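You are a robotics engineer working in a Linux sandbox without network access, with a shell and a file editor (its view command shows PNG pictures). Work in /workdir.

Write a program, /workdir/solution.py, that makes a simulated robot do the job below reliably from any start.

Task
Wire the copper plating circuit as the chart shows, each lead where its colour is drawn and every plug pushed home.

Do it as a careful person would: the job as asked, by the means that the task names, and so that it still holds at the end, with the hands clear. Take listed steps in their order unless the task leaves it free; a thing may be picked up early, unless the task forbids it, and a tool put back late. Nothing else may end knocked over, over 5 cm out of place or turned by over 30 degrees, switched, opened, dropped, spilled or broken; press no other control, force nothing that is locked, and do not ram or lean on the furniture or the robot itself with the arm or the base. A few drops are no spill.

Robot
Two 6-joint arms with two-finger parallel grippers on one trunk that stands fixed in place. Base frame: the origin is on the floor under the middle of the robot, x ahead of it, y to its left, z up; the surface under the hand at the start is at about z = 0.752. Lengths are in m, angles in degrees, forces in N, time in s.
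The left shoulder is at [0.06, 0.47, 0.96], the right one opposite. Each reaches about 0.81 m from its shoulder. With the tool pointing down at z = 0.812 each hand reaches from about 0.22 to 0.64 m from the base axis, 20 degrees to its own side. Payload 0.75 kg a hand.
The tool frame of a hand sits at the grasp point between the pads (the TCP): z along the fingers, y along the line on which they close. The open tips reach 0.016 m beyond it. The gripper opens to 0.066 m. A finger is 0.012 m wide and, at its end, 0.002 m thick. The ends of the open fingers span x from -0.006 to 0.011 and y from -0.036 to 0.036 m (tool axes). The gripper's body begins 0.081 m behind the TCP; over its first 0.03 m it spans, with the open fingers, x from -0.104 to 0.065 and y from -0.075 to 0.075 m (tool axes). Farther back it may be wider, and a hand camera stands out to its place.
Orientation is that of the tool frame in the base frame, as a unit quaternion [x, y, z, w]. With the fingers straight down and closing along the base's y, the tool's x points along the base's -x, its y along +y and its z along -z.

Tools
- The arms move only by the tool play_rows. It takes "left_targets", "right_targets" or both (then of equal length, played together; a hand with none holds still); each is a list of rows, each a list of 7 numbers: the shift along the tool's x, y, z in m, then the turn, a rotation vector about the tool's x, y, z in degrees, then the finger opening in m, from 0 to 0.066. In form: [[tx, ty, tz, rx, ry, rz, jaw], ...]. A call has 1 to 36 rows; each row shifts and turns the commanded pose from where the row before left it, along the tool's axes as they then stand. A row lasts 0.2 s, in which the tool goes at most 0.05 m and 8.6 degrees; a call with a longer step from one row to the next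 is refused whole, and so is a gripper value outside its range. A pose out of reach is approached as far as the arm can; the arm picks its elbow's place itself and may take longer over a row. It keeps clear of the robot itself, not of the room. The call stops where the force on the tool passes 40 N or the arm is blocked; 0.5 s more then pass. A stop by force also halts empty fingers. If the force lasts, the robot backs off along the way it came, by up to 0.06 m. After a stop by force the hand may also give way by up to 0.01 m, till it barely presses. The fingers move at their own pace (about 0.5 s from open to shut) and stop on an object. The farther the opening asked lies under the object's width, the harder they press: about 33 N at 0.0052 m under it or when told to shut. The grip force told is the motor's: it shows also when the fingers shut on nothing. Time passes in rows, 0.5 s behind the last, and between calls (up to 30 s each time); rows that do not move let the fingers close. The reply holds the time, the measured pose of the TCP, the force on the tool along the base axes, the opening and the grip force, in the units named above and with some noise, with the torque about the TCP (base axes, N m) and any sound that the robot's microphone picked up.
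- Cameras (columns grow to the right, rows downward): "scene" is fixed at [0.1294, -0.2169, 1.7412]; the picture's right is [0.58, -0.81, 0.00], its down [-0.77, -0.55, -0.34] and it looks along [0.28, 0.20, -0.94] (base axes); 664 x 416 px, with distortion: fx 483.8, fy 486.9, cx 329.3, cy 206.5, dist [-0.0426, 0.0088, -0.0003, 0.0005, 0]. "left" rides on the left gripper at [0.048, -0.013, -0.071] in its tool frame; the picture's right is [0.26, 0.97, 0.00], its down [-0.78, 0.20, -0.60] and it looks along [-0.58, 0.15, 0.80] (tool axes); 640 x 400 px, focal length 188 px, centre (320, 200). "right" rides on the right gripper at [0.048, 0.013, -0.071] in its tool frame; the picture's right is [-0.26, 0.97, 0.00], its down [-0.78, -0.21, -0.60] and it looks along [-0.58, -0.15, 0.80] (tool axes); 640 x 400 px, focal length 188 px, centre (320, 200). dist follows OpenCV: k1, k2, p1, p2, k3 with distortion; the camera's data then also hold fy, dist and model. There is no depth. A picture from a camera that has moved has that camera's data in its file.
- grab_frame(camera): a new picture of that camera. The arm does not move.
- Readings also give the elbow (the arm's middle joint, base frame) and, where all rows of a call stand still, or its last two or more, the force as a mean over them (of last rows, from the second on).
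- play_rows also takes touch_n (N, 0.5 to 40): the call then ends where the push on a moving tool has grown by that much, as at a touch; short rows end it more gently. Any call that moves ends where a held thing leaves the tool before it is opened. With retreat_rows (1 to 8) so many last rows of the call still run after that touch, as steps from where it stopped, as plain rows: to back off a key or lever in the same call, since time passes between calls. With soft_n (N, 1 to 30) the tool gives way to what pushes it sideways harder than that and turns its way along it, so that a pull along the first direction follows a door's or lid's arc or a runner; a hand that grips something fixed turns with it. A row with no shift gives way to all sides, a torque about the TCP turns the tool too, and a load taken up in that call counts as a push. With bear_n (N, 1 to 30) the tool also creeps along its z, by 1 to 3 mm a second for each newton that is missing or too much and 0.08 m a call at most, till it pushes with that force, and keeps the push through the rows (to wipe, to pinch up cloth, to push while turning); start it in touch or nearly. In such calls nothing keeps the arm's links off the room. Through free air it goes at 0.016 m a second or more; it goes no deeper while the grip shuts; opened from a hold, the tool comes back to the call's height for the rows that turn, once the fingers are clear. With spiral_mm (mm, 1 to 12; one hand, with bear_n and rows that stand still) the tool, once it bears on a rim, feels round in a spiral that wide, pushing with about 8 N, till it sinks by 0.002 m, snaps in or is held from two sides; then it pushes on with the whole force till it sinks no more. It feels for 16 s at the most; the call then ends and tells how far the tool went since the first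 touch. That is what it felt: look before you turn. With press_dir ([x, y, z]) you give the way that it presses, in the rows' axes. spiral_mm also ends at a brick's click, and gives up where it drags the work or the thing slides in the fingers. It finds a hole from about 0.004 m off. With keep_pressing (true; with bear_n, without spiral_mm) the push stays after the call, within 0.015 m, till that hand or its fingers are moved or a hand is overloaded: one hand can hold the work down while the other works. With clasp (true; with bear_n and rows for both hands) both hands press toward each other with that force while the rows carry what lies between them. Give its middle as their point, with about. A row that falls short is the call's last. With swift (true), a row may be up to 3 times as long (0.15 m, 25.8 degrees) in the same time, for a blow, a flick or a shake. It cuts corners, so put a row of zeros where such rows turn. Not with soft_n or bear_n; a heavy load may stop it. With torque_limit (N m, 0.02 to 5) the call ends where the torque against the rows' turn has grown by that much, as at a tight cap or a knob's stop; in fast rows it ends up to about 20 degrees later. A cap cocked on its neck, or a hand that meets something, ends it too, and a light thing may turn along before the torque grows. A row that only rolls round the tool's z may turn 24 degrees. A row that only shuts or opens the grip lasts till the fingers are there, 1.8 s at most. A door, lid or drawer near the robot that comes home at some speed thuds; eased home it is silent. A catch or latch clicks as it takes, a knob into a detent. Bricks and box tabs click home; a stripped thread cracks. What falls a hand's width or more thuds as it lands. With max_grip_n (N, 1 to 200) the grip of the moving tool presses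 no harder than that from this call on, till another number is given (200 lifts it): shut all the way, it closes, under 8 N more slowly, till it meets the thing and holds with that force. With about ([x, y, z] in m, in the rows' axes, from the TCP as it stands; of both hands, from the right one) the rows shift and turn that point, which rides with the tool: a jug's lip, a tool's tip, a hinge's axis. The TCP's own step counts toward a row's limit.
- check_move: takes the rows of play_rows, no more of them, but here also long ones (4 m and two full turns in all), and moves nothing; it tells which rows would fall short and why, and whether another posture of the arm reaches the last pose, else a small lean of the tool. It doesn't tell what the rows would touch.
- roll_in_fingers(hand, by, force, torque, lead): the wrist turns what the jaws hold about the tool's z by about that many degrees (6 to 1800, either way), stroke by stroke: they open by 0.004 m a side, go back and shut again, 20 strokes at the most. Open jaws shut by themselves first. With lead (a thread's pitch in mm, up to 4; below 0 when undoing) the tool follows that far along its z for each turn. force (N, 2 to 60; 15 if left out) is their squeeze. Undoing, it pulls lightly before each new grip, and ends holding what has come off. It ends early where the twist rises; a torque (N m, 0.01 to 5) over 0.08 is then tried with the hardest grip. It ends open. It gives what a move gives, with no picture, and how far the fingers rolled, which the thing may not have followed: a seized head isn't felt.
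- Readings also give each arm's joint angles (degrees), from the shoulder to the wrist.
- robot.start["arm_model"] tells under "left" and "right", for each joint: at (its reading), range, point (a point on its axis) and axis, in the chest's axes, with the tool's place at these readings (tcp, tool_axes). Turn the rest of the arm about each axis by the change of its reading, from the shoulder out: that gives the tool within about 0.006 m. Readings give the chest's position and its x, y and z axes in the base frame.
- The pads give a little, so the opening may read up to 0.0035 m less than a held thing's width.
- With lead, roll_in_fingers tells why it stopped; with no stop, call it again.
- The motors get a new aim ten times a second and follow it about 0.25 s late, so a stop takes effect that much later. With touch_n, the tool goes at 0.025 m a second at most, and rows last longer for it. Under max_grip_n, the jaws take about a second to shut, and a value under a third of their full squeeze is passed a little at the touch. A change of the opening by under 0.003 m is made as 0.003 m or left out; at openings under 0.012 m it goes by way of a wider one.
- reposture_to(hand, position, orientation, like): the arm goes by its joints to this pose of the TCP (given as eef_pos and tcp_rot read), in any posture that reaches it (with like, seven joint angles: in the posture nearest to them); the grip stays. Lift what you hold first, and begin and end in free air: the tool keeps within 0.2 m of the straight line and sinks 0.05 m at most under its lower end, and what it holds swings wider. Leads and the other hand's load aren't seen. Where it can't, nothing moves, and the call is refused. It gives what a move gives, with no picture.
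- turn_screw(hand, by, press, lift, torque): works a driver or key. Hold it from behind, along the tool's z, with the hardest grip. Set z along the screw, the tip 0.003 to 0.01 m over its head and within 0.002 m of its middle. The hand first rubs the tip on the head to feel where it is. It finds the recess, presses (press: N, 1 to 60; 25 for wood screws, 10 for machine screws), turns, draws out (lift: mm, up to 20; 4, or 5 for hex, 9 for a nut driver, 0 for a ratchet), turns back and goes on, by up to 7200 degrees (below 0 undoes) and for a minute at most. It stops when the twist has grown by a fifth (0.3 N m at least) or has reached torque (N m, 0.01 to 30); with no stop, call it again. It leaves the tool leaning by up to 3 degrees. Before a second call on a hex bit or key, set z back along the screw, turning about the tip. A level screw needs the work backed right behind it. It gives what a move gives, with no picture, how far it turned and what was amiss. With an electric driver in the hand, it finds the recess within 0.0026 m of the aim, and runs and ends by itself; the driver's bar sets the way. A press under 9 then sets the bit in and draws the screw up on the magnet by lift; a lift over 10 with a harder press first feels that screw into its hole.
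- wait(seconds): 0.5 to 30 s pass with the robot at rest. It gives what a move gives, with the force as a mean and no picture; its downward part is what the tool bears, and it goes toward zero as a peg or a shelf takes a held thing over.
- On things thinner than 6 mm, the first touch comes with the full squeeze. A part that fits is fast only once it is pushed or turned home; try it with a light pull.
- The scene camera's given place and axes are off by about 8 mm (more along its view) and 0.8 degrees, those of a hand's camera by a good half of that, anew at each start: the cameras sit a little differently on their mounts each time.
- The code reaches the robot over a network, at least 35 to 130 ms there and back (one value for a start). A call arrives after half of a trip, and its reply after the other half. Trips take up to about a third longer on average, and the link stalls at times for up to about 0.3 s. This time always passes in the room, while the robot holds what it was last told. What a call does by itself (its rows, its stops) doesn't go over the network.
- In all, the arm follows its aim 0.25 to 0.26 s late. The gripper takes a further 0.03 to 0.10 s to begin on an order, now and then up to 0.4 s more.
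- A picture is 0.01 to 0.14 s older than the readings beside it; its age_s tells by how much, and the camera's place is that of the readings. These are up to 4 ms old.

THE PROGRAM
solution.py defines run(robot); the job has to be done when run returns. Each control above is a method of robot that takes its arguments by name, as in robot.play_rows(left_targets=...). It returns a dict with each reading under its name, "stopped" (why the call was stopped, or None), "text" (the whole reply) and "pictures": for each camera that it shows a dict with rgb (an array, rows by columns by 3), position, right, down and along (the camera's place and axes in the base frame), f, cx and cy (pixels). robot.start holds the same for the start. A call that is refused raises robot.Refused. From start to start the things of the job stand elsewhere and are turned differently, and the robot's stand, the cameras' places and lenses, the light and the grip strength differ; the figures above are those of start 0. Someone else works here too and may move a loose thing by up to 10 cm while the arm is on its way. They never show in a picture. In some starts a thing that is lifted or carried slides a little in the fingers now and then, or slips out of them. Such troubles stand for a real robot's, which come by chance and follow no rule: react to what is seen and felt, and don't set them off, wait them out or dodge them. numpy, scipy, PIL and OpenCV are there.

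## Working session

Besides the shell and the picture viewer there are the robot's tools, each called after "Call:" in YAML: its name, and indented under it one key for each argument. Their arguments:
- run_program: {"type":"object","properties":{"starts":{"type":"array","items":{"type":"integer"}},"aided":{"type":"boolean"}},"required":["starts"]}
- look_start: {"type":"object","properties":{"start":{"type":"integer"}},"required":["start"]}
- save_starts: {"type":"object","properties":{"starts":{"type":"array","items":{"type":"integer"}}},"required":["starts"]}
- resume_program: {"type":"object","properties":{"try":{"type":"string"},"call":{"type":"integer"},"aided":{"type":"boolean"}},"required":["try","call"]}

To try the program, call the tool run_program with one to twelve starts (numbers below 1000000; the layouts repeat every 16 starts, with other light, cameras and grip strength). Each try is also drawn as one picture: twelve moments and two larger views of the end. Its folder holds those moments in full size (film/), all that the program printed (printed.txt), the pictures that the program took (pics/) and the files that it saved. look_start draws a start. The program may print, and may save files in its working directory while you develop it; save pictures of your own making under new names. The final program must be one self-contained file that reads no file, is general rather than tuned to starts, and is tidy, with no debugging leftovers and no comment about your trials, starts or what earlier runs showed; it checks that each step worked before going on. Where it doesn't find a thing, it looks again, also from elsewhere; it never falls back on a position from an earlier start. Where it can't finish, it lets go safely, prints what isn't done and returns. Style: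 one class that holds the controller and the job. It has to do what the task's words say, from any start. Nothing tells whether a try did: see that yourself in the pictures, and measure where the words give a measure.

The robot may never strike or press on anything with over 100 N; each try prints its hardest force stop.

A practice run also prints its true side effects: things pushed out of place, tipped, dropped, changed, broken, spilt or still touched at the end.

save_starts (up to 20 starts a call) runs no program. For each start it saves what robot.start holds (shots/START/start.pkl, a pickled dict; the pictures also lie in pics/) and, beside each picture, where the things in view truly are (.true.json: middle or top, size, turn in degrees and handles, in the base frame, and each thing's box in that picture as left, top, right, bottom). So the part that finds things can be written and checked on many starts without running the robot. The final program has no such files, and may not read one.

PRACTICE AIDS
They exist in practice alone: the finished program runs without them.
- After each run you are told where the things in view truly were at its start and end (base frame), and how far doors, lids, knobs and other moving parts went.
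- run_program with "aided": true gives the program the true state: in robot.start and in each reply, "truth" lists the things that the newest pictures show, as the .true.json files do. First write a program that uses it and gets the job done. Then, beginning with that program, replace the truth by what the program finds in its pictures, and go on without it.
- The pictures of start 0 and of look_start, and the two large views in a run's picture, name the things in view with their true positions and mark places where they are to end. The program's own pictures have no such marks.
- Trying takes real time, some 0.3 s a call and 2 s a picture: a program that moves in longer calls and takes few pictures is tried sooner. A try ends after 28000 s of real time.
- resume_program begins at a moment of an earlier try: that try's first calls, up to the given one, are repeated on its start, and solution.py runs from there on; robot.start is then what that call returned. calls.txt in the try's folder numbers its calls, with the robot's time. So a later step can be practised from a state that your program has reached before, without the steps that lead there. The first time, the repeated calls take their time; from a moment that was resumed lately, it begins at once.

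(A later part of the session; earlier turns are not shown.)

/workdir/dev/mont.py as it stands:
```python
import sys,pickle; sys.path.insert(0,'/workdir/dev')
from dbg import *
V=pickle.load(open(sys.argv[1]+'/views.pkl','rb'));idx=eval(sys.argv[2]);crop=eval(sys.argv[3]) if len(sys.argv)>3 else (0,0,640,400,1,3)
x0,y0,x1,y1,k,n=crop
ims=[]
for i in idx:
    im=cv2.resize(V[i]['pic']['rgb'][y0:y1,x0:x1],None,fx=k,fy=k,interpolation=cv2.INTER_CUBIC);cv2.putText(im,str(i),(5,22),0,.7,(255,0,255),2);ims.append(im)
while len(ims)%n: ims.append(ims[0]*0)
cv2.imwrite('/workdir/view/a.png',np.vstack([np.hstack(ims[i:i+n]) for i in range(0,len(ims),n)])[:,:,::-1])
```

```bash
cd /workdir; grep -v "press\|^#[0-9]* left 4 \|truth" runs/012_start112/log.txt | cut -c1-210 | head -150
```

```text
#1 left 8 t 5.7 at [-100.5  362.1  285.2] lag [ 0.3  0.7 -0.3 -0.5  0.2  0.4] F [5.1, -2.8, 1.8] w 0.0659 0.0   
#2 right 8 t 7.9 at [ -21.2 -258.   170.1] lag [ 0.2 -0.7 -0.4  0.3 -0.   0. ] F [0.5, 0.3, 1.2] w 0.0659 0.0   
#3 look 0 right True q 0.50 n 216 s 0.9 [-1.  -3.3  0.1] [0.3 0.5 0.2]
  * seen yellow [-166.4 -206.6    6.4] yaw -5.9 pitch 0.3 q 0.75 sh 1.00 like 0.86
  * seen yellow [-170.8 -251.2    6.3] yaw -4.8 pitch 0.3 q 0.74 sh 1.00 like 0.86
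  * seen black [  -2.  -318.1    6.4] yaw -16.0 pitch -0.1 q 0.74 sh 1.00 like 0.99
#4 right 11 t 11.5 at [-101.5 -359.5  283.9] lag [ 0.3  0.7 -0.2  0.4 -0.   0.2] F [3.9, 1.3, 1.9] w 0.0659 0.0   
#5 left 11 t 14.3 at [-22.2 258.8 168.6] lag [ 0.2 -0.8  0.9 -0.  -0.5  0. ] F [-6.2, 4.0, -0.7] w 0.0659 0.1   
#6 look 1 left True q 0.62 n 161 s 1.4 [-4.8 -2.3 -0.1] [-0.1  0.2  0.3]
  * seen red [-45.2 273.7   6.4] yaw -18.5 pitch 0.1 q 0.74 sh 1.00 like 0.98
  * seen red [-58.8 231.7   6.2] yaw -18.1 pitch -0.1 q 0.73 sh 1.00 like 0.99
  * seen blue [-129.7  278.1    6.1] yaw -36.4 pitch -0.3 q 0.67 sh 1.00 like 0.97
  * seen blue [-156.   242.6    6.4] yaw -36.0 pitch -0.1 q 0.68 sh 1.00 like 0.98
CHECKPOINT red 6
#7 left 3 t 16.1 at [-19.2 259.8 170.3] lag [-0.  -0.3 -0.6 -0.2  0.  -0.2] F [0.6, -1.3, 1.3] w 0.0659 0.1   
#8 look 2 left True q 0.61 n 164 s 0.3 [-0.6 -0.8  0.6] [-0.1 -0.   0. ]
  * seen red [-59.2 231.6   6.3] yaw -18.3 pitch -0.1 q 0.74 sh 1.00 like 0.99
  * seen red [-45.3 273.5   6.3] yaw -18.6 pitch 0.1 q 0.72 sh 1.00 like 0.97
#9 left 7 t 18.4 at [-35.  222.8  82.1] lag [ 0.2 -0.4  0.3 -0.2 -0.3 -0.4] F [-8.1, 6.3, -0.1] w 0.034 0.1   
#10 look 3 left True q 0.36 n 117 s 0.2 [-0.6 -0.4 -1. ] [-0.1 -0.1  0.1]
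  * hover 53 red [-59.5 232.4   5.6] yaw -18.8 pitch -0.1 q 0.73 sh 1.00 like 1.00 red [-59.4 232.4   5.9] yaw -18.8 pitch 0.1 q 0.74 sh 1.00 like 1.00
#11 left 3 t 19.9 at [-36.5 223.4  36.1] lag [ 0.1 -0.1 -0.2 -0.3  0.6 -0.4] F [-7.0, 5.2, 2.3] w 0.034 0.0   
#12 look 4 left False None
  * hover 53 red [-59.4 233.    5.1] yaw -18.4 pitch 0.2 q 0.69 sh 1.00 like 1.00 red [-59.3 233.    5.5] yaw -18.5 pitch 0.1 q 0.69 sh 1.00 like 1.00
#13 left 3 t 21.2 at [-36.1 224.7  17.3] lag [-0.3 -0.1 -0.8 -0.2  0.8 -0.2] F [-4.1, 2.7, 2.2] w 0.034 0.0   
#14 left 2 t 22.2 at [-35.2 224.6  13.4] lag [-0.3 -0.4 -0.9 -0.   0.6  0.4] F [-4.1, 3.0, 4.8] w 0.034 0.0   
  * expected red [15.6  0.  21.7] ang 53.0 lean -0.0 q 0.00
#17 look 5 left True q 0.41 n 80 s 0.1 [-0.2  0.1 -0.4] [-0.1 -0.   0.1]
  * held red [15.3 -0.2 22.1] ang 51.5 lean -0.5 q 0.53
#18 left 22 t 30.7 at [ 40.9 -47.  140.7] lag [ 0.1 -0.5  0.8  0.3  0.6 -0.2] F [-3.0, 7.0, 1.9] w 0.0122 32.9   
#19 look 6 left True q 0.51 n 246 s 0.6 [-2.   0.1  0.4] [ 0.1 -0.2 -0.1]
  * held red [15.7 -0.1 21.4] ang 53.8 lean -0.1 q 0.55
#20 left 3 t 32.4 at [ 40.9 -49.3 123.4] lag [ 0.  -0.4 -0.5  0.4  0.5 -0.3] F [0.9, -1.4, 0.7] w 0.0122 32.8   
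#21 look 7 left True q 0.43 n 254 s 0.2 [0.1 0.2 0.6] [0.1 0.1 0.1]
  * held red [15.7 -0.2 21.3] ang 54.3 lean -0.4 q 0.59
#22 left 2 t 33.8 at [ 41.  -48.7 109.7] lag [ 0.2 -0.5 -0.4 -0.2  0.2  0.3] F [1.0, -1.5, 1.4] w 0.0122 33.7   
#23 look 8 left True q 0.38 n 267 s 0.1 [ 0.1 -0.1 -0. ] [-0.  -0.   0.1]
  * held red [15.7 -0.2 21.3] ang 54.3 lean -0.4 q 0.60
#24 left 1 t 35.2 at [ 40.7 -47.2 100.7] lag [ 0.3 -0.4  0.1 -0.7  0.1  0.7] F [-3.6, 5.0, 2.3] w 0.0122 33.3   
#25 left 1 t 36.0 at [ 40.2 -48.7  99.9] lag [ 0.2 -0.5  0.2 -1.3  0.5  1.5] F [-7.2, 12.5, 5.8] w 0.0122 32.9   
  * peck [0. 0. 0.] [-0.6  0.8 -0.2] lag [ 0.2 -0.5  0.2 -1.3  0.5  1.5] F [-7.2, 12.5, 5.8] 0.0122
  * pecked [ 0.3 -0.1 -4. ]
#47 left 1 t 53.7 at [ 40.1 -48.4  83.4] lag [ 0.2 -3.4 -1.3  0.5 -0.4  0.6] F [2.2, -0.6, 17.6] w 0.0122 33.2   ['heard: snap']
#48 left 3 t 54.9 at [ 39.8 -48.4  83.7] lag [-0.   0.5  0.  -0.2  0.2  0.3] F [1.0, 0.0, 0.7] w 0.0122 33.3   
#51 look 9 left True q 0.40 n 298 s 0.2 [ 0.2 -0.   0.6] [0. 0. 0.]
  * standing True red [ 47.7 -53.7  58.5] yaw 61.8 pitch -89.9 q 0.57 sh 1.00 like 0.00 gap 0.5
CHECKPOINT red 51
#52 left 23 t 63.6 at [-20.7 261.  168.8] lag [-0.  -0.7 -0.2  0.  -0.2 -0.1] F [-0.2, -0.4, 1.0] w 0.0659 0.1   
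#53 look 10 left True q 0.62 n 149 s 0.3 [-0.4 -0.4  0.5] [-0.  -0.  -0.1]
  * seen red [-41.4 277.    6.3] yaw -46.6 pitch 0.2 q 0.73 sh 1.00 like 0.99
#54 left 10 t 66.5 at [-25.6 260.7  85.6] lag [ 0.3 -0.5 -0.6 -0.4  0.4  0.1] F [1.9, -1.6, 1.6] w 0.034 0.0   
#55 look 11 left True q 0.37 n 123 s 0.0 [-0.1  0.  -0.2] [-0. -0. -0.]
  * hover 73 red [-42.  276.8   6.1] yaw -46.7 pitch 0.2 q 0.75 sh 1.00 like 1.00 red [-42.  276.9   6.3] yaw -46.7 pitch 0.2 q 0.75 sh 1.00 like 1.00
#57 look 12 left False None
  * hover 73 red [-41.5 277.3   6.5] yaw -47.0 pitch 0.2 q 0.72 sh 1.00 like 1.00 red [-41.5 277.3   6.6] yaw -47.0 pitch 0.0 q 0.72 sh 1.00 like 1.00
#58 left 3 t 69.6 at [-29.  260.7  22.6] lag [-0.4 -0.8  0.6 -0.3  0.2 -0.3] F [-5.4, 4.2, 2.3] w 0.034 0.0   
#59 left 2 t 70.6 at [-24.6 261.1  17. ] lag [-0.2 -0.6  0.2 -0.3  0.4 -0. ] F [-5.1, 3.5, 2.4] w 0.034 0.1   
  * expected red [19.3 -0.  17. ] ang 73.0 lean -0.0 q 0.00
#62 look 13 left True q 0.40 n 105 s 0.2 [-0.5  0.2 -0.3] [-0.1 -0.1  0. ]
  * held red [19.6  0.1 16.7] ang 74.1 lean 1.1 q 0.56
#63 left 13 t 77.3 at [  1.3 258.4  64.9] lag [-0.1 -0.4 -0.3 -0.   0.2  0.4] F [-1.7, -0.1, 2.3] w 0.0122 33.1   
#64 left 5 t 79.0 at [  1.9 257.4  18.6] lag [-0.  -0.5 -0.7 -0.2  0.7 -0. ] F [0.9, -1.5, 1.4] w 0.0122 32.9   
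#66 left 6 t 82.4 at [  2.5 256.9  14.4] lag [-0.2 -0.5  0.4 -0.1 -0.1  0.2] F [-7.6, 2.9, 2.5] w 0.0163 0.3   
  * expected red [14.3  0.  20.8] ang 52.6 lean -0.0 q 0.00
#69 look 14 left True q 0.43 n 94 s 0.4 [-0.9 -0.1 -0.5] [ 0.1 -0.1 -0.1]
  * held red [15.3 -0.5 21.8] ang 54.7 lean 1.3 q 0.21
#70 left 21 t 90.5 at [ 37.1  54.1 170.8] lag [-0.  -0.7 -0.3 -0.3  0.7 -0.1] F [1.0, -2.4, 2.1] w 0.0122 32.7   
#71 look 15 left True q 0.56 n 205 s 0.6 [-0.2  0.9  0.4] [-0.2 -0.1  0.1]
  * held red [15.9 -0.4 21.9] ang 50.5 lean -0.9 q 0.27
#72 left 3 t 92.1 at [ 38.7  53.  150.9] lag [-0.3 -0.7  0.8  0.3 -0.1 -0.5] F [-3.6, 7.5, 0.1] w 0.0122 32.3   
#73 look 16 left True q 0.51 n 261 s 0.4 [-0.1  0.5  0.3] [-0.1  0.1  0. ]
  * held red [15.8 -0.2 25.3] ang 46.6 lean -2.3 q 0.23
#74 left 3 t 93.7 at [ 40.2  50.7 140.6] lag [-0.4 -0.3  0.2  0.2  0.2 -0.3] F [-4.7, 7.2, 0.0] w 0.0122 31.6   
#75 look 17 left True q 0.47 n 292 s 0.5 [0.2 0.4 0.2] [-0.   0.1  0.2]
  * held red [15.9 -0.8 26.9] ang 43.2 lean -4.4 q 0.24
#76 left 2 t 95.3 at [ 42.8  50.4 140.2] lag [-0.2 -0.8  0.2  0.6 -0.3 -0.7] F [-3.8, 6.5, 2.9] w 0.0122 32.4   
#77 left 2 t 96.3 at [ 42.9  50.3 140.1] lag [ 0.1 -1.2 -0.9  0.5  0.3  0.2] F [-0.1, 0.5, 9.0] w 0.012 32.5   
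  * peck [0. 0. 0.] [ 2.8 -0.8  8.7] lag [ 0.1 -1.2 -0.9  0.5  0.3  0.2] F [-0.1, 0.5, 9.0] 0.012
  * pecked [ 2.8 -0.9  8.7]
#79 left 3 t 98.4 at [ 41.   50.9 147.2] lag [ 0.2  2.   0.4 -0.3  0.1  0.3] F [-1.8, 1.3, -3.5] w 0.012 32.0   
#80 left 2 t 99.4 at [ 40.1  51.  140.2] lag [ 0.  -0.8 -0.6 -0.1  0.8  0.1] F [0.7, -1.7, 6.0] w 0.0122 32.5   
#81 left 2 t 100.4 at [ 41.7  50.3 139.6] lag [-0.1 -1.3 -0.6  0.6  0.7  0.1] F [-1.8, 1.3, 8.7] w 0.0122 32.4   
  * peck [0. 0. 0.] [ 2.  -0.6  8.3] lag [-0.1 -1.3 -0.6  0.6  0.7  0.1] F [-1.8, 1.3, 8.7] 0.0122
  * pecked [ 3.1 -1.3  7.9]
#83 left 3 t 102.4 at [ 40.9  50.  146.3] lag [-0.   2.   0.4 -0.3 -0.1  0.3] F [0.1, 1.2, -3.4] w 0.0122 32.6   
#84 left 2 t 103.4 at [ 41.5  50.  139.7] lag [ 0.  -0.7 -0.7 -0.1  0.4  0.5] F [-3.0, 4.4, 4.5] w 0.0122 32.7   
#85 left 2 t 104.4 at [ 41.6  49.8 139.6] lag [-0.1 -1.  -1.3  0.2  1.   0.9] F [-2.3, 7.1, 7.8] w 0.0122 32.6   
  * peck [0. 0. 0.] [ 1.7 -0.9  8.3] lag [-0.1 -1.  -1.3  0.2  1.   0.9] F [-2.3, 7.1, 7.8] 0.0122
  * pecked [ 2.2 -1.1  8.1]
#87 left 3 t 106.5 at [ 41.5  49.1 148. ] lag [-0.1  2.3 -0.3 -0.2  0.3  0.2] F [1.4, -2.2, -3.2] w 0.0122 32.3   
#88 left 2 t 107.6 at [ 41.5  50.3 139.1] lag [-0.1 -0.3 -0.8  0.1  0.6 -0.1] F [0.8, -1.9, 6.1] w 0.0122 32.6   
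#89 left 2 t 108.8 at [ 44.6  49.9 138. ] lag [ 0.1 -0.8 -0.9  1.2  0.1 -0.1] F [2.3, -3.1, 10.7] w 0.0122 33.0   
  * peck [0. 0. 0.] [ 5.1 -1.1  6.7] lag [ 0.1 -0.8 -0.9  1.2  0.1 -0.1] F [2.3, -3.1, 10.7] 0.0122
  * pecked [ 4.7 -0.5  6.6]
#91 left 3 t 110.8 at [ 42.   51.  145.2] lag [ 0.1  2.1  0.3 -0.   0.2 -0.1] F [-0.1, 1.6, -3.2] w 0.0122 32.7   
#92 left 2 t 111.8 at [ 41.2  51.1 138. ] lag [ 0.1 -0.6 -0.6  0.1  0.5  0.2] F [1.0, -1.4, 3.5] w 0.0122 32.4   
#93 left 1 t 112.6 at [ 41.7  50.7 137.7] lag [ 0.1 -1.  -0.8  0.4  0.8  0.5] F [0.7, 0.1, 8.4] w 0.0122 33.0   
  * peck [0. 0. 0.] [1.7 0.  6.3] lag [ 0.1 -1.  -0.8  0.4  0.8  0.5] F [0.7, 0.1, 8.4] 0.0122
  * pecked [ 2.9 -0.4  6.1]
#95 left 2 t 114.4 at [ 41.5  49.6 145.3] lag [ 0.2  2.3 -0.3 -0.3  0.4  0.3] F [0.0, 1.2, -3.4] w 0.0122 32.1   
#96 left 2 t 115.4 at [ 40.2  49.8 141.3] lag [ 0.2  0.6 -0.7 -0.5  0.6  0.6] F [2.8, -3.1, 0.3] w 0.0122 32.6   
#97 left 2 t 116.4 at [ 40.5  50.1 137.1] lag [ 0.1 -1.  -0.8 -0.3  0.7  0.4] F [-1.6, -0.1, 6.4] w 0.0122 32.7   
  * peck [-0.5  0.   0. ] [ 0.3 -0.9  5.7] lag [ 0.1 -1.  -0.8 -0.3  0.7  0.4] F [-1.6, -0.1, 6.4] 0.0122
  * pecked [ 1.2 -1.   5.4]
#99 left 2 t 118.2 at [ 38.9  50.5 143.9] lag [ 0.1  2.   0.4 -0.3  0.1  0.3] F [-0.2, 1.8, -2.8] w 0.0122 32.5   
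#100 left 2 t 119.2 at [ 39.4  50.5 137.8] lag [-0.1 -0.7 -0.1 -0.1  0.4  0.1] F [-0.5, -0.4, 1.2] w 0.0122 32.7   
#101 left 1 t 120.0 at [ 40.8  50.3 136.5] lag [-0.2 -0.9 -0.4  0.4  0.5  0.1] F [1.2, -2.9, 6.1] w 0.0122 33.1   
  * peck [-0.5  0.   0. ] [ 0.9 -0.4  5.2] lag [-0.2 -0.9 -0.4  0.4  0.5  0.1] F [1.2, -2.9, 6.1] 0.0122
  * pecked [ 2.1 -0.3  4.2]
#104 left 2 t 122.7 at [ 40.6  52.  142.7] lag [-0.   2.1  0.2 -0.   0.3 -0.1] F [-0.3, 1.4, -4.3] w 0.0122 33.0   
#105 left 1 t 123.5 at [ 41.1  52.  137.9] lag [ 0.1 -0.7 -0.4 -0.   0.5  0.3] F [1.3, -2.8, 2.1] w 0.0122 32.6   
#106 left 1 t 124.3 at [ 40.8  50.9 135.4] lag [ 0.1 -0.8 -0.6  0.3  0.8  0.6] F [1.5, -0.6, 6.7] w 0.0122 32.8   
  * peck [-0.5  0.   0. ] [0.7 0.5 4. ] lag [ 0.1 -0.8 -0.6  0.3  0.8  0.6] F [1.5, -0.6, 6.7] 0.0122
  * pecked [1.  0.1 4. ]
#108 left 2 t 126.1 at [ 39.5  51.4 141.3] lag [ 0.1  2.2  0.3 -0.2  0.   0.1] F [-0.8, 2.7, -3.8] w 0.0122 32.7   
#109 left 1 t 126.9 at [ 41.1  49.1 142.8] lag [ 0.2  0.  -1.2 -0.4  0.6  0.4] F [2.1, -2.5, 1.8] w 0.0122 32.5   
#110 left 2 t 127.9 at [ 41.2  49.5 135.1] lag [ 0.2 -0.6 -1.3 -0.2  0.7  0.6] F [-0.8, 0.6, 6.7] w 0.0122 32.4   
  * peck [-1.  0.  0.] [ 1.  -1.3  3.7] lag [ 0.2 -0.6 -1.3 -0.2  0.7  0.6] F [-0.8, 0.6, 6.7] 0.0122
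  * pecked [ 2.4 -0.6  2.7]
#113 left 3 t 130.7 at [ 38.3  49.8 140.1] lag [ 0.   2.1  0.4 -0.2  0.1  0. ] F [-0.2, 0.2, -2.5] w 0.0122 32.7   
#114 left 1 t 131.5 at [ 38.6  50.5 140.8] lag [-0.3  0.4 -0.4  0.1  0.7 -0.3] F [1.7, -5.1, 0.8] w 0.0122 32.9   
#115 left 2 t 132.5 at [ 39.4  50.3 133.5] lag [-0.4 -0.7 -0.4  0.2  0.7 -0.2] F [-1.1, 0.9, 4.8] w 0.0122 32.7   
  * peck [-1.  0.  0.] [-0.9 -0.4  2.1] lag [-0.4 -0.7 -0.4  0.2  0.7 -0.2] F [-1.1, 0.9, 4.8] 0.0122
  * pecked [-2.8  1.  -8.1]
#138 left 3 t 151.8 at [ 39.   53.3 104.8] lag [-0.   0.5 -0.1 -0.   0.2  0.1] F [-0.9, -0.1, -0.1] w 0.0122 32.7   
#141 look 18 left True q 0.45 n 332 s 0.3 [ 0.   0.4 -0.2] [-0.   0.1  0.1]
  * standing False red [47.  51.1 82.9] yaw 64.5 pitch -89.3 q 0.11 sh 1.00 like 0.00 gap -1.1
CHECKPOINT red 141
#142 left 6 t 157.1 at [  6.9  56.  181.1] lag [ 0.2  2.1 -0.5 -0.   0.3 -0.1] F [4.2, -8.4, -1.4] w 0.034 0.2   
#143 look 19 left True q 0.54 n 237 s 0.2 [-0.3  0.6 -0.1] [-0.1 -0.   0.1]
  * standing red [47.5 51.6 91.1] yaw -140.8 pitch -89.7 q 0.05 sh 1.00 like 0.00 gap 7.1
#145 look 20 left True q 0.41 n 300 s 0.2 [ 0.3 -0.1  0.3] [-0.1  0.   0. ]
  * standing red [47.3 51.5 83. ] yaw 81.3 pitch -89.8 q 0.06 sh 1.00 like 0.00 gap -1.0
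red lead: the plug is no longer in supply +
CHECKPOINT red 146
#147 left 17 t 164.7 at [-20.9 258.8 169.6] lag [-0.2 -0.8 -0.1 -0.2 -0.4 -0.2] F [0.4, -0.4, 1.3] w 0.0659 0.0   
#148 look 21 left True q 0.63 n 157 s 0.1 [-0.1 -0.2  0.3] [-0.  -0.  -0.1]
  * seen red [-7.8 33.9 20.3] yaw -49.4 pitch 0.1 q 0.42 sh 1.00 like 0.98
#149 left 7 t 167.0 at [ 28.5 300.8 168.8] lag [ 0.  -0.9  0.2 -0.6 -0.1  0. ] F [1.7, -0.5, 3.4] w 0.0659 0.1   
#150 look 22 left True q 0.48 n 111 s 0.4 [-0.6  0.2  0.4] [ 0.  -0.1 -0.1]
#151 left 10 t 169.8 at [-103.2  340.   149.6] lag [ 0.1 -1.2  0.4 -0.2 -0.4  0.1] F [1.9, -1.3, 2.9] w 0.0659 0.1   
#152 look 23 left False None
#153 left 17 t 174.0 at [-50.7  90.6 218. ] lag [ 0.1 -0.2 -0.1 -0.1  0.2 -0.1] F [-8.1, 10.8, -3.1] w 0.0659 0.1   
#154 look 24 left True q 0.57 n 511 s 1.0 [ 0.2  0.2 -1.5] [0.  0.1 0.1]
  * seen red [-5.6 36.2 20.2] yaw 20.1 pitch -0.0 q 0.59 sh 1.00 like 0.85
#156 look 25 left True q 0.51 n 384 s 0.1 [-0.  -0.1 -0.3] [-0.1  0.  -0.1]
#157 left 8 t 178.5 at [-130.    98.   199.5] lag [ 0.1  1.7 -0.4  0.1 -0.1 -0.1] F [2.9, -6.2, -0.6] w 0.0659 0.1   
#158 look 26 left True q 0.54 n 485 s 0.8 [ 0.9 -0.6 -0.2] [-0.1  0.1  0.1]
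#159 left 11 t 181.7 at [-101.2  360.6  284.6] lag [ 0.1  0.8 -0.2 -0.6  0.1  0.1] F [4.3, -3.9, 1.5] w 0.0659 0.1   
#160 right 11 t 184.5 at [ -21.2 -258.1  171.1] lag [ 0.1 -0.8  0.4 -0.  -0.  -0.2] F [-4.9, -2.0, 0.2] w 0.0659 0.1   
```

View /workdir/runs/012_start112/film.png

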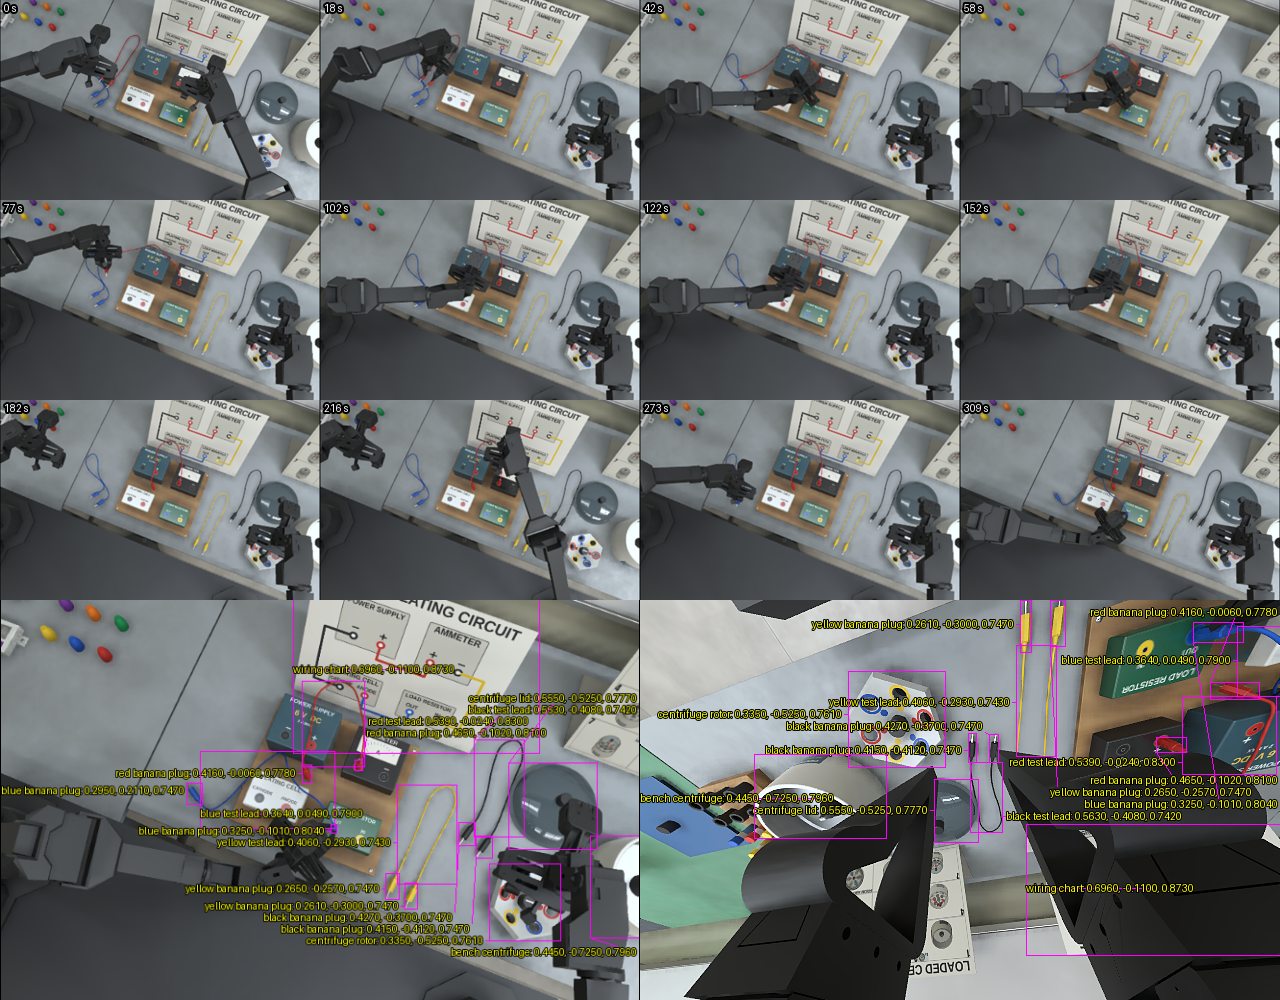

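```bash
cd /workdir; python3 dev/mont.py runs/012_start112 "[5,12,13,14,15,16,17,18]" "(220,40,420,260,2,4)"; grep "truth" runs/012_start112/log.txt | sed -n '11,19p' | cut -c1-220; tail -42 runs/012_start112/log.txt | grep -v "File\|~~\|^    " | cut -c1-250 | tail -22;  grep -v "press\|^#[0-9]* left 4 \|truth\|look\|^#.*F \[" runs/012_start101/log.txt | cut -c1-110 | tail -50
```

```text
       truth  ; tool pitch 20.3 
       truth red [-33.5 269.    7. ] yaw -46 tilt 90 ; tool pitch 17.4 
       truth red [-33.5 269.    7. ] yaw -46 tilt 90 ; tool pitch 17.3 
       truth red [-34.5 269.   69. ] yaw -47 tilt 91 ; tool pitch 17.2 held centre [-35.1 267.9  68. ]
       truth red [-19.5 248.   67. ] yaw 22 tilt 91 ; tool pitch 37.0 held centre [ -7.  253.   66.9]
       truth red [ 47.5  52.  145. ] yaw -3 tilt 3 ; tool pitch 54.8 held centre [ 46.4  52.4 158.5]
       truth red [ 47.5  53.  124. ] yaw -3 tilt 4 ; tool pitch 50.4 held centre [ 45.9  52.8 136.8]
       truth red [ 47.5  52.  113. ] yaw -3 tilt 8 ; tool pitch 46.6 held centre [ 48.   51.6 123.6]
       truth  ; tool pitch 43.0 
RuntimeError: the left arm was stopped: out of reach

During handling of the above exception, another exception occurred:

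Traceback (most recent call last):
RuntimeError: the left arm was stopped: stopped in row 5 (left hand): the force on the tool passed its limit at 41 N (the readings are from after the stop); the commanded pose is now the measured one

  File "/workdir/dev/job.py", line 1012, in next_step
    self.push_in(arm, name, 2 * PIN if loose or name == empty[0] else PIN / 2)
    ~~~~~~~~~~~~^^^^^^^^^^^^^^^^^^^^^^^^^^^^^^^^^^^^^^^^^^^^^^^^^^^^^^^^^^^^^^
  File "/workdir/dev/job.py", line 986, in push_in
                ~~~~~~~~~~~~~^^^^^^^^
    self.play_joints(arm, [inverse(arm.hand, arm.command) + sink * sunk + bend * (3 - sunk) + 0.5 * (aligned -
    ~~~~~~~~~~~~~~~~^^^^^^^^^^^^^^^^^^^^^^^^^^^^^^^^^^^^^^^^^^^^^^^^^^^^^^^^^^^^^^^^^^^^^^^^^^^^^^^^^^^^^^^^^^
  File "/workdir/dev/job.py", line 704, in play_joints
    self.play(arm, commands[1:] + commands[-1:] * rest)
    ~~~~~~~~~^^^^^^^^^^^^^^^^^^^^^^^^^^^^^^^^^^^^^^^^^^
  File "/workdir/dev/dbg.py", line 45, in play
    if err: raise err
            ^^^^^^^^^
  File "/workdir/dev/dbg.py", line 39, in play
    try: super().play(arm,commands,**kw)
         ~~~~~~~~~~~~^^^^^^^^^^^^^^^^^^^
  File "/workdir/dev/job.py", line 696, in play
    raise RuntimeError(f'the {arm.hand} arm was stopped: {self.reading["stopped"] or "out of reach"}')
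RuntimeError: the left arm was stopped: out of reach

During handling of the above exception, another exception occurred:

Traceback (most recent call last):
  File "/workdir/dev/dbg.py", line 74, in harness
    (go or Debug.wire)(c)
    ~~~~~~~~~~~~~~~~~~^^^
  File "/workdir/dev/job.py", line 1047, in wire
    self.recover()
    ~~~~~~~~~~~~^^
  File "/workdir/dev/job.py", line 1029, in recover
    self.move(arm, shifted(self.tool(arm), 0.04 * UP), speed=0.05)
    ~~~~~~~~~^^^^^^^^^^^^^^^^^^^^^^^^^^^^^^^^^^^^^^^^^^^^^^^^^^^^^
  File "/workdir/dev/dbg.py", line 47, in move
    ok=super().move(arm,*tools,**kw)
  File "/workdir/dev/job.py", line 723, in move
    self.play_joints(arm, led, rest)
    ~~~~~~~~~~~~~~~~^^^^^^^^^^^^^^^^
  File "/workdir/dev/job.py", line 704, in play_joints
    self.play(arm, commands[1:] + commands[-1:] * rest)
    ~~~~~~~~~^^^^^^^^^^^^^^^^^^^^^^^^^^^^^^^^^^^^^^^^^^
  File "/workdir/dev/dbg.py", line 45, in play
    if err: raise err
            ^^^^^^^^^
  File "/workdir/dev/dbg.py", line 39, in play
    try: super().play(arm,commands,**kw)
         ~~~~~~~~~~~~^^^^^^^^^^^^^^^^^^^
  File "/workdir/dev/job.py", line 696, in play
    raise RuntimeError(f'the {arm.hand} arm was stopped: {self.reading["stopped"] or "out of reach"}')
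RuntimeError: the left arm was stopped: stopped in row 5 (left hand): the force on the tool passed its limit a
```

View /workdir/view/a.png

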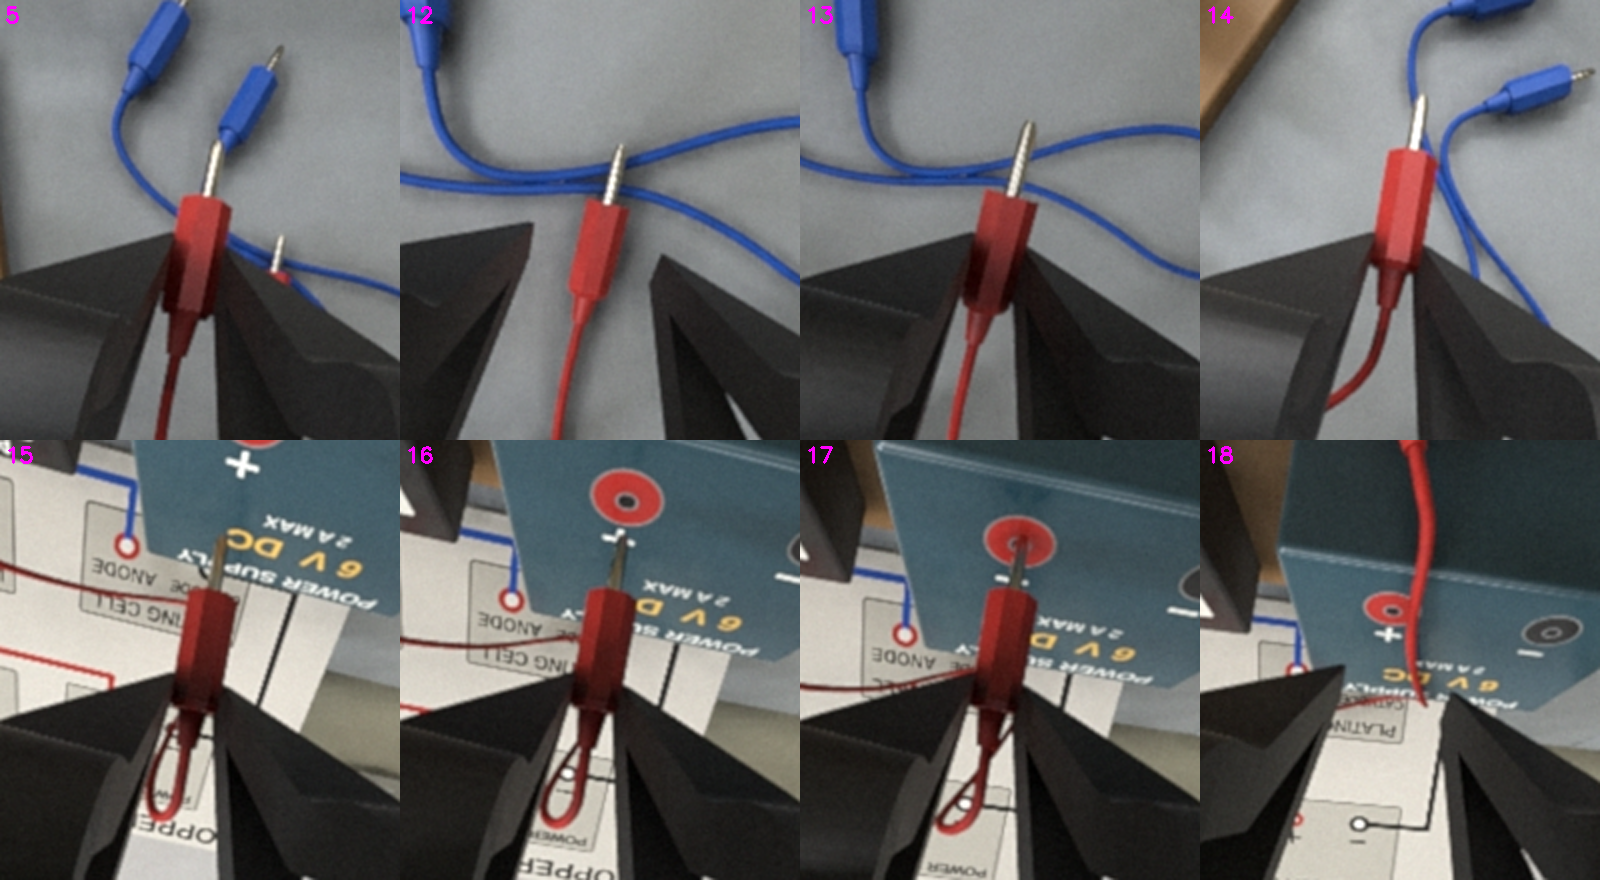

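```bash
cd /workdir; grep -n "" runs/012_start101/log.txt | grep -B32 -m1 "blue lead:" | cut -c1-330 | cut -d: -f2- | awk 'NR<=8 || NR>22'; python3 - <<'EOF'
import sys; sys.path.insert(0,'/workdir/dev')
from dbg import *
for r in ('101','112'):
    H=pickle.load(open('runs/012_start%s/hist.pkl'%r,'rb'))
    for h in H[-4:]: print(h['n'],h['q'],h['qc'])
    print(H[-2]['r']['text'][:700])
EOF
grep "held\|expected\|standing\|pecked\|CHECK\|hover" runs/012_start101/log.txt | cut -c1-100
```

```text
  * press [-1.1 -2.4  1.4] [-0.2 -0.2 -0.1] lag [ 0.2 -0.6  0.2  0.4  0.2 -0.1] F [-1.1, 5.5, 3.4] 0.0122
  * press [-0.9 -2.4  1.4] [-0.1 -0.3 -0. ] lag [ 0.2 -0.7 -0.2  0.4  0.3  0.2] F [-0.2, 2.4, 5.9] 0.0122
  * press [-0.9 -2.4  1.4] [-0.  -0.4 -0.1] lag [ 0.2 -0.7 -0.5  0.8  0.4  0.1] F [0.2, -1.0, 7.1] 0.0122
  * pecked [-0.9 -2.4  1.4]
#225 left 2 t 249.1 at [-102.9  -51.9  101.2] lag [ 0.1  1.9 -0.   0.4 -0.2 -0.2] F [1.6, -6.4, -3.7] w 0.0122 33.0   
#226 left 1 t 249.9 at [-102.2  -50.6   98.1] lag [ 0.1 -0.6 -0.2  0.1  0.   0.2] F [-0.5, 0.8, 2.1] w 0.0122 33.4   
#227 left 1 t 250.8 at [-102.4  -50.    93.2] lag [ 0.1 -0.7  0.4  0.2  0.4  0.1] F [-1.9, 4.2, 2.4] w 0.0122 33.2   
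  * peck [-2.5  0.   0. ] [-2.1  1.5  0.7] lag [ 0.1 -0.7  0.4  0.2  0.4  0.1] F [-1.9, 4.2, 2.4] 0.0122
  * press [-2.  -0.1 -9.1] [-0.1 -0.2  0.2] lag [ 0.1 -2.6 -1.2  2.   1.2 -0.3] F [0.1, -2.6, 19.9] 0.0122
  * press [-2.2  0.1 -9.2] [ 0.1 -0.4 -0.2] lag [ 0.1 -2.8 -1.3  2.5  1.3 -0.2] F [0.5, -3.9, 22.9] 0.0122
  * press [-2.1 -0.  -9.4] [ 0.1 -0.3 -0.3] lag [ 0.2 -3.  -1.3  2.9  1.2 -0.3] F [0.8, -4.5, 24.4] 0.0122
  * press [-2.2  0.3 -9.7] [ 0.2 -0.2 -0.3] lag [ 0.2 -3.2 -1.4  2.9  1.2 -0. ] F [2.7, -4.3, 23.6] 0.0122
  * press [-2.   0.2 -9.9] [ 0.  -0.1 -0.1] lag [ 0.3 -3.4 -1.4  3.2  1.2 -0.2] F [2.6, -3.7, 24.0] 0.0122
  * press [ -2.    0.2 -10.4] [-0.   0.  -0.2] lag [ 0.4 -3.7 -1.5  3.3  1.  -0.2] F [2.9, -4.5, 25.6] 0.0122
  * press [ -2.1   0.2 -10.5] [-0.1  0.1 -0.1] lag [ 0.4 -3.9 -1.5  3.4  1.  -0.2] F [3.8, -6.1, 24.7] 0.0122
  * press [ -2.2   0.4 -10.6] [-0.3  0.2  0.1] lag [ 0.5 -4.2 -1.6  3.4  0.8 -0.4] F [6.7, -6.1, 23.9] 0.0122
  * press [ -2.1   0.4 -10.6] [-0.2  0.1  0.2] lag [ 0.6 -4.4 -1.7  3.5  0.9 -0.4] F [7.1, -5.9, 25.8] 0.0122
#250 left 1 t 270.8 at [-102.   -50.9   81.9] lag [0. 0. 0. 0. 0. 0.] F [4.9, -8.0, 26.0] w 0.0122 32.8   ["left hand out of reach, approached as far as the arm can: row 1 (row 1: the arm would meet the robot's body; short by 0.004 m and 0.0 degrees)"]
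blue lead: the left arm was stopped: out of reach
248 [ -76.9   44.3   87.7   78.4   47.1 -116. ] [ -77.4   48.5   89.3   75.    46.3 -115.6]
249 [ -76.9   44.4   87.6   78.4   47.3 -115.9] [ -77.5   48.8   89.3   74.9   46.4 -115.5]
250 [ -76.9   44.4   87.7   78.4   47.2 -115.8] [ -76.9   44.4   87.7   78.4   47.2 -115.8]
251 [ -76.7   43.6   87.7   75.5   46.2 -113. ] [ -76.7   43.6   87.7   75.5   46.2 -113. ]
clock: 270.8
left_eef_pos: [0.3258, -0.0394, 0.8192]
left_tcp_rot: [0.144, 0.873, -0.057, 0.463]
left_ft_force: [4.9, -8.0, 26.0]
left_wrist_torque: [-0.28, -0.46, 0.03]
left_gripper_width: 0.0122
left_finger_force: 32.8
left_joint angles: [76.9, 44.4, 0.0, 87.7, -78.4, 47.2, 115.8]
left_elbow: [0.1169, 0.2239, 1.133]
left hand out of reach, approached as far as the arm can: row 1 (row 1: the arm would meet the robot's body; short by 0.004 m and 0.0 degrees)
right_eef_pos: [0.3185, -0.3577, 1.0262]
right_tcp_rot: [-0.006, 0.999, -0.011, 0.051]
right_ft_force: [0.1, -0.1, 0.3]
right_wrist_torque: [0.02, 0.01, 0.0]
right_gripper_width: 0.0659
right_finger_force: 0.0
right_joint angles: [26.1, 
248 [ -77.7   48.6   81.3   87.4   39.4 -113.8] [ -77.9   51.5   82.8   85.4   38.3 -113.6]
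249 [ -77.7   48.6   81.5   87.6   39.3 -114. ] [ -77.9   51.8   82.9   85.4   38.3 -113.7]
250 [ -77.7   48.6   81.4   87.4   39.2 -113.8] [ -77.7   48.6   81.4   87.4   39.2 -113.8]
251 [ -77.4   47.7   81.4   83.5   38.1 -109.2] [ -77.4   47.7   81.4   83.5   38.1 -109.2]
clock: 307.5
left_eef_pos: [0.3135, -0.098, 0.8171]
left_tcp_rot: [0.244, 0.837, -0.116, 0.476]
left_ft_force: [3.2, -7.0, 20.9]
left_wrist_torque: [-0.26, -0.33, 0.14]
left_gripper_width: 0.0122
left_finger_force: 32.3
left_joint angles: [77.6, 48.6, 0.0, 81.4, -87.4, 39.3, 113.8]
left_elbow: [0.117, 0.212, 1.1139]
left hand out of reach, approached as far as the arm can: row 1 (row 1: the arm would meet the robot's body; short by 0.003 m and 0.0 degrees)
right_eef_pos: [0.3185, -0.4129, 1.0283]
right_tcp_rot: [-0.012, 0.999, -0.035, 0.024]
right_ft_force: [1.2, 0.5, -0.1]
right_wrist_torque: [0.05, 0.01, 0.0]
right_gripper_width: 0.034
right_finger_force: 0.0
right_joint angles: [15.9, -18
CHECKPOINT red 6
  * hover 57 red [-88.8 197.3   5.6] yaw 11.8 pitch -0.2 q 0.75 sh 1.00 like 1.00 red [-88.8 197.3  
  * hover 57 red [-89.1 197.8   5.4] yaw 11.9 pitch 0.2 q 0.74 sh 1.00 like 1.00 red [-89.  197.8   
  * expected red [16.9  0.  22.1] ang 57.4 lean 0.0 q 0.00
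       truth red [-83.5 242.    7. ] yaw 7 tilt 90 | red [-78.5 200.   67. ] yaw 12 tilt 92 ; tool p
  * held red [17.6  0.1 21.2] ang 59.9 lean 0.3 q 0.65
       truth red [ 47.5 -56.  131. ] yaw -23 tilt 0 ; tool pitch 60.0 held centre [ 47.3 -56.7 132.5
  * held red [17.5  0.1 20.9] ang 60.5 lean 0.3 q 0.61
       truth red [ 47.5 -55.  109. ] yaw -23 tilt 0 ; tool pitch 60.3 held centre [ 46.  -56.4 110.5
  * held red [17.5 -0.  20.7] ang 60.7 lean 0.2 q 0.61
       truth red [ 48.5 -53.   94. ] yaw -23 tilt 0 ; tool pitch 60.1 held centre [ 46.9 -54.2  95.9
  * held red [17.6 -0.  20.7] ang 60.5 lean 0.2 q 0.61
  * pecked [1.6 0.1 1.2]
  * pecked [-0.4  0.3  1.3]
  * pecked [ 1.  -1.6  1.2]
  * pecked [-2.4  1.4 -4.3]
  * standing True red [ 47.5 -53.2  59.2] yaw 60.7 pitch -89.5 q 0.66 sh 1.00 like 0.00 gap 1.2
CHECKPOINT red 61
  * hover 81 red [-83.7 241.    6. ] yaw -31.8 pitch 0.0 q 0.75 sh 1.00 like 1.00 red [-83.7 241.   
  * hover 81 red [-84.6 241.    6.8] yaw -32.0 pitch -0.3 q 0.71 sh 1.00 like 1.00 red [-84.7 241.  
  * expected red [18.9  0.  14.6] ang 81.2 lean 0.0 q 0.00
       truth red [-72.5 232.   71. ] yaw -31 tilt 90 ; tool pitch 8.1 held centre [-73.2 231.1  70.3
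  * held red [18.8 -0.1 14.4] ang 81.1 lean -0.0 q 0.65
  * expected red [14.1  0.  24.3] ang 53.0 lean 0.0 q 0.00
       truth red [-68.5 248.   66. ] yaw 9 tilt 89 ; tool pitch 37.2 held centre [-66.9 247.9  65.1]
  * held red [15.5  0.3 25.2] ang 53.9 lean 0.8 q 0.63
       truth red [ 47.5  52.  156. ] yaw 4 tilt 3 ; tool pitch 54.5 held centre [ 47.5  51.4 157.7]
  * held red [14.9  0.3 25.9] ang 52.4 lean 0.9 q 0.57
       truth red [ 47.5  51.  137. ] yaw 4 tilt 0 ; tool pitch 52.4 held centre [ 47.5  50.6 138.3]
  * held red [15.   0.3 25.8] ang 51.9 lean 1.0 q 0.54
       truth red [ 48.5  53.  122. ] yaw 3 tilt 0 ; tool pitch 52.0 held centre [ 48.1  52.  123.2]
  * held red [15.1  0.3 25.6] ang 51.5 lean 1.0 q 0.54
  * pecked [ 0.6 -0.4 -3.6]
  * standing False red [46.9 51.5 90. ] yaw 19.4 pitch -89.6 q 0.70 sh 1.00 like 0.00 gap 6.0
CHECKPOINT red 111
  * standing red [47.1 51.4 90.2] yaw -0.7 pitch -89.9 q 0.69 sh 1.00 like 0.00 gap 6.2
  * standing red [46.9 51.4 90.1] yaw 7.4 pitch -89.6 q 0.73 sh 1.00 like 0.00 gap 6.1
  * expected red [16.7  0.  20.6] ang 55.7 lean -0.0 q 0.00
  * standing False red [47.1 51.6 89.7] yaw 27.9 pitch -89.8 q 0.71 sh 1.00 like 0.00 gap 5.7
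CHECKPOINT red 137
  * standing red [47.  51.5 90.2] yaw -14.7 pitch -89.8 q 0.69 sh 1.00 like 0.00 gap 6.2
  * standing red [46.8 51.5 90.4] yaw 5.8 pitch -89.8 q 0.70 sh 1.00 like 0.00 gap 6.4
  * expected red [15.  -0.  19.9] ang 55.3 lean -0.0 q 0.00
  * standing True red [47.2 51.5 85. ] yaw -52.5 pitch -89.9 q 0.66 sh 1.00 like 0.00 gap 1.0
CHECKPOINT blue 156
  * hover 53 blue [-104.5  296.6    5.7] yaw 9.9 pitch 0.0 q 0.69 sh 1.00 like 1.00 blue [-104.5  29
  * hover 53 blue [-104.9  297.     5. ] yaw 9.8 pitch 0.0 q 0.65 sh 1.00 like 1.00 blue [-104.9  29
  * expected blue [16.3  0.  22.2] ang 52.9 lean -0.0 q 0.00
       truth blu [-108.5  347.     7. ] yaw -7 tilt 90 | blu [-94.5 299.   69. ] yaw 12 tilt 91 ; to
  * held blue [17.2 -0.3 22.8] ang 53.9 lean -1.4 q 0.52
       truth blu [-91.5 -53.  121. ] yaw -21 tilt 1 ; tool pitch 54.5 held centre [-91.5 -54.4 122.2
  * held blue [17.6 -0.4 21.6] ang 56.3 lean -1.2 q 0.50
       truth blu [-93.5 -52.  101. ] yaw -21 tilt 1 ; tool pitch 56.1 held centre [-94.3 -54.  101.9
  * held blue [18.  -0.7 20.7] ang 57.1 lean -1.5 q 0.50
       truth blu [-92.5 -51.   85. ] yaw -21 tilt 2 ; tool pitch 56.8 held centre [-94.3 -52.6  86.6
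  * held blue [17.9 -0.5 21.1] ang 56.3 lean -1.2 q 0.49
  * pecked [ 1.2 -0.7  0.5]
  * pecked [-0.   1.2  1.4]
  * pecked [-1.5  0.6 -2.1]
  * pecked [ 1.  -2.   1.3]
  * pecked [ 0.5 -1.3  1.3]
  * pecked [-0.3 -0.1  1.2]
  * pecked [ 3.9 -0.5  1.2]
  * pecked [ 1.9 -0.2  1.2]
  * pecked [-0.9 -2.4  1.4]
  * pecked [-2.9  0.2 -4. ]
```

```bash
cd /workdir; awk '/pecked \[ 0.6 -0.4 -3.6\]/,/CHECKPOINT blue/' runs/012_start101/log.txt | grep "press\|standing\|snap" | cut -c1-130 | sed 's/  \* press//' | awk 'NR%2==0 || /standing|snap/'
```

```text
 [ 0.5 -0.2 -5.3] [-0.1 -0.1 -0.2] lag [-0.1 -1.2 -0.7  0.7  0.3 -0.1] F [1.7, -2.7, 7.4] 0.0122
 [ 0.2 -0.  -9.6] [ 0.1  0.  -0.2] lag [-0.  -1.6 -0.5  0.5  0.1  0.3] F [-2.6, 3.0, 10.3] 0.0122
 [ 0.4 -0.1 -9.7] [ 0.1 -0.2 -0.2] lag [-0.1 -2.  -0.4  1.4  0.  -0.2] F [0.1, -0.4, 12.7] 0.0122
 [  0.1   0.2 -10.3] [-0.  -0.1 -0. ] lag [-0.1 -2.6 -0.3  1.6  0.  -0.4] F [-1.1, 2.2, 14.3] 0.0122
 [  0.3  -0.  -10.9] [ 0.3 -0.1 -0. ] lag [-0.1 -2.9 -0.6  1.8  0.3 -0.2] F [-5.5, 5.4, 18.8] 0.0122
 [  0.4  -0.3 -11.4] [ 0.2 -0.1 -0. ] lag [-0.2 -3.2 -0.9  1.9  0.6  0. ] F [-3.1, 0.6, 22.4] 0.0122
 [  0.2  -0.4 -12.2] [ 0.1  0.2 -0.1] lag [-0.2 -3.6 -1.2  1.7  0.7  0.5] F [-4.1, 2.7, 25.0] 0.0122
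 [  0.5  -0.4 -12.8] [-0.1 -0.   0.2] lag [-0.3 -4.  -1.4  2.1  0.9 -0.1] F [-3.6, 2.7, 26.4] 0.0122
  * standing False red [46.9 51.5 90. ] yaw 19.4 pitch -89.6 q 0.70 sh 1.00 like 0.00 gap 6.0
  * standing red [47.1 51.4 90.2] yaw -0.7 pitch -89.9 q 0.69 sh 1.00 like 0.00 gap 6.2
  * standing red [46.9 51.4 90.1] yaw 7.4 pitch -89.6 q 0.73 sh 1.00 like 0.00 gap 6.1
 [  0.8  -1.4 -11.2] [-0.  -0.1 -0. ] lag [ 0.  -0.7 -0.1 -0.1  0.4  0.4] F [-3.9, 3.6, 4.6] 0.0122
 [  0.9  -1.3 -11.3] [-0.  -0.1 -0. ] lag [-0.  -1.1 -0.2  0.4  0.5  0.2] F [-5.6, 5.1, 9.4] 0.0122
 [  0.9  -1.2 -11.3] [ 0.2 -0.  -0. ] lag [-0.  -1.5 -0.5  0.5  0.7  0.5] F [-4.7, 2.3, 11.9] 0.0122
 [  1.   -1.  -11.4] [ 0.4 -0.2 -0.2] lag [-0.  -1.9 -0.6  1.1  0.8  0.6] F [-3.0, 3.2, 15.1] 0.0122
 [  1.   -1.  -11.5] [ 0.2 -0.2 -0. ] lag [-0.1 -2.3 -0.7  1.6  1.   0.4] F [-3.3, 4.3, 18.4] 0.0122
 [  1.1  -1.  -11.7] [ 0.1  0.  -0.1] lag [ 0.  -2.8 -0.8  1.7  0.9  0.6] F [-1.5, 0.6, 20.9] 0.0122
 [  1.1  -0.9 -12.1] [-0.  -0.1 -0.2] lag [ 0.1 -3.3 -0.7  2.4  0.8  0.1] F [-1.8, 2.5, 21.9] 0.0122
 [  1.5  -0.9 -12.3] [-0.2  0.1  0.1] lag [ 0.3 -3.8 -1.   2.3  0.7  0.1] F [-3.1, 3.3, 26.0] 0.0122
  * standing False red [47.1 51.6 89.7] yaw 27.9 pitch -89.8 q 0.71 sh 1.00 like 0.00 gap 5.7
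  * standing red [47.  51.5 90.2] yaw -14.7 pitch -89.8 q 0.69 sh 1.00 like 0.00 gap 6.2
  * standing red [46.8 51.5 90.4] yaw 5.8 pitch -89.8 q 0.70 sh 1.00 like 0.00 gap 6.4
 [  0.   -0.1 -10.3] [ 0.2  0.1 -0.3] lag [-0.  -1.1  0.1  0.2  0.1  0.5] F [-3.9, 3.3, 7.7] 0.0122
 [  0.4  -0.4 -10.4] [-0.3 -0.1 -0. ] lag [ 0.  -1.6 -0.1  0.7  0.1  0. ] F [-4.8, 5.1, 10.8] 0.0122
 [  0.6  -0.4 -10.9] [0.2 0.  0.1] lag [-0.  -1.7 -0.8  0.4  0.5  0.7] F [-4.0, 2.6, 12.7] 0.0122
 [  0.4  -0.4 -12.5] [-0.  -0.1 -0. ] lag [-0.  -1.9 -1.   1.   0.6  0.2] F [1.9, -3.7, 9.0] 0.0122
#152 left 1 t 173.2 at [ 40.   51.2 109.3] lag [ 0.1 -2.  -1.   1.1  0.1  0.1] F [2.1, -4.1, 11.8] w 0.0122 33.7   ['heard: snap']
 [  0.2  -0.5 -15.4] [-0.1  0.2 -0.2] lag [ 0.1 -2.  -1.   1.1  0.1  0.1] F [2.1, -4.1, 11.8] 0.0122
  * standing True red [47.2 51.5 85. ] yaw -52.5 pitch -89.9 q 0.66 sh 1.00 like 0.00 gap 1.0
```

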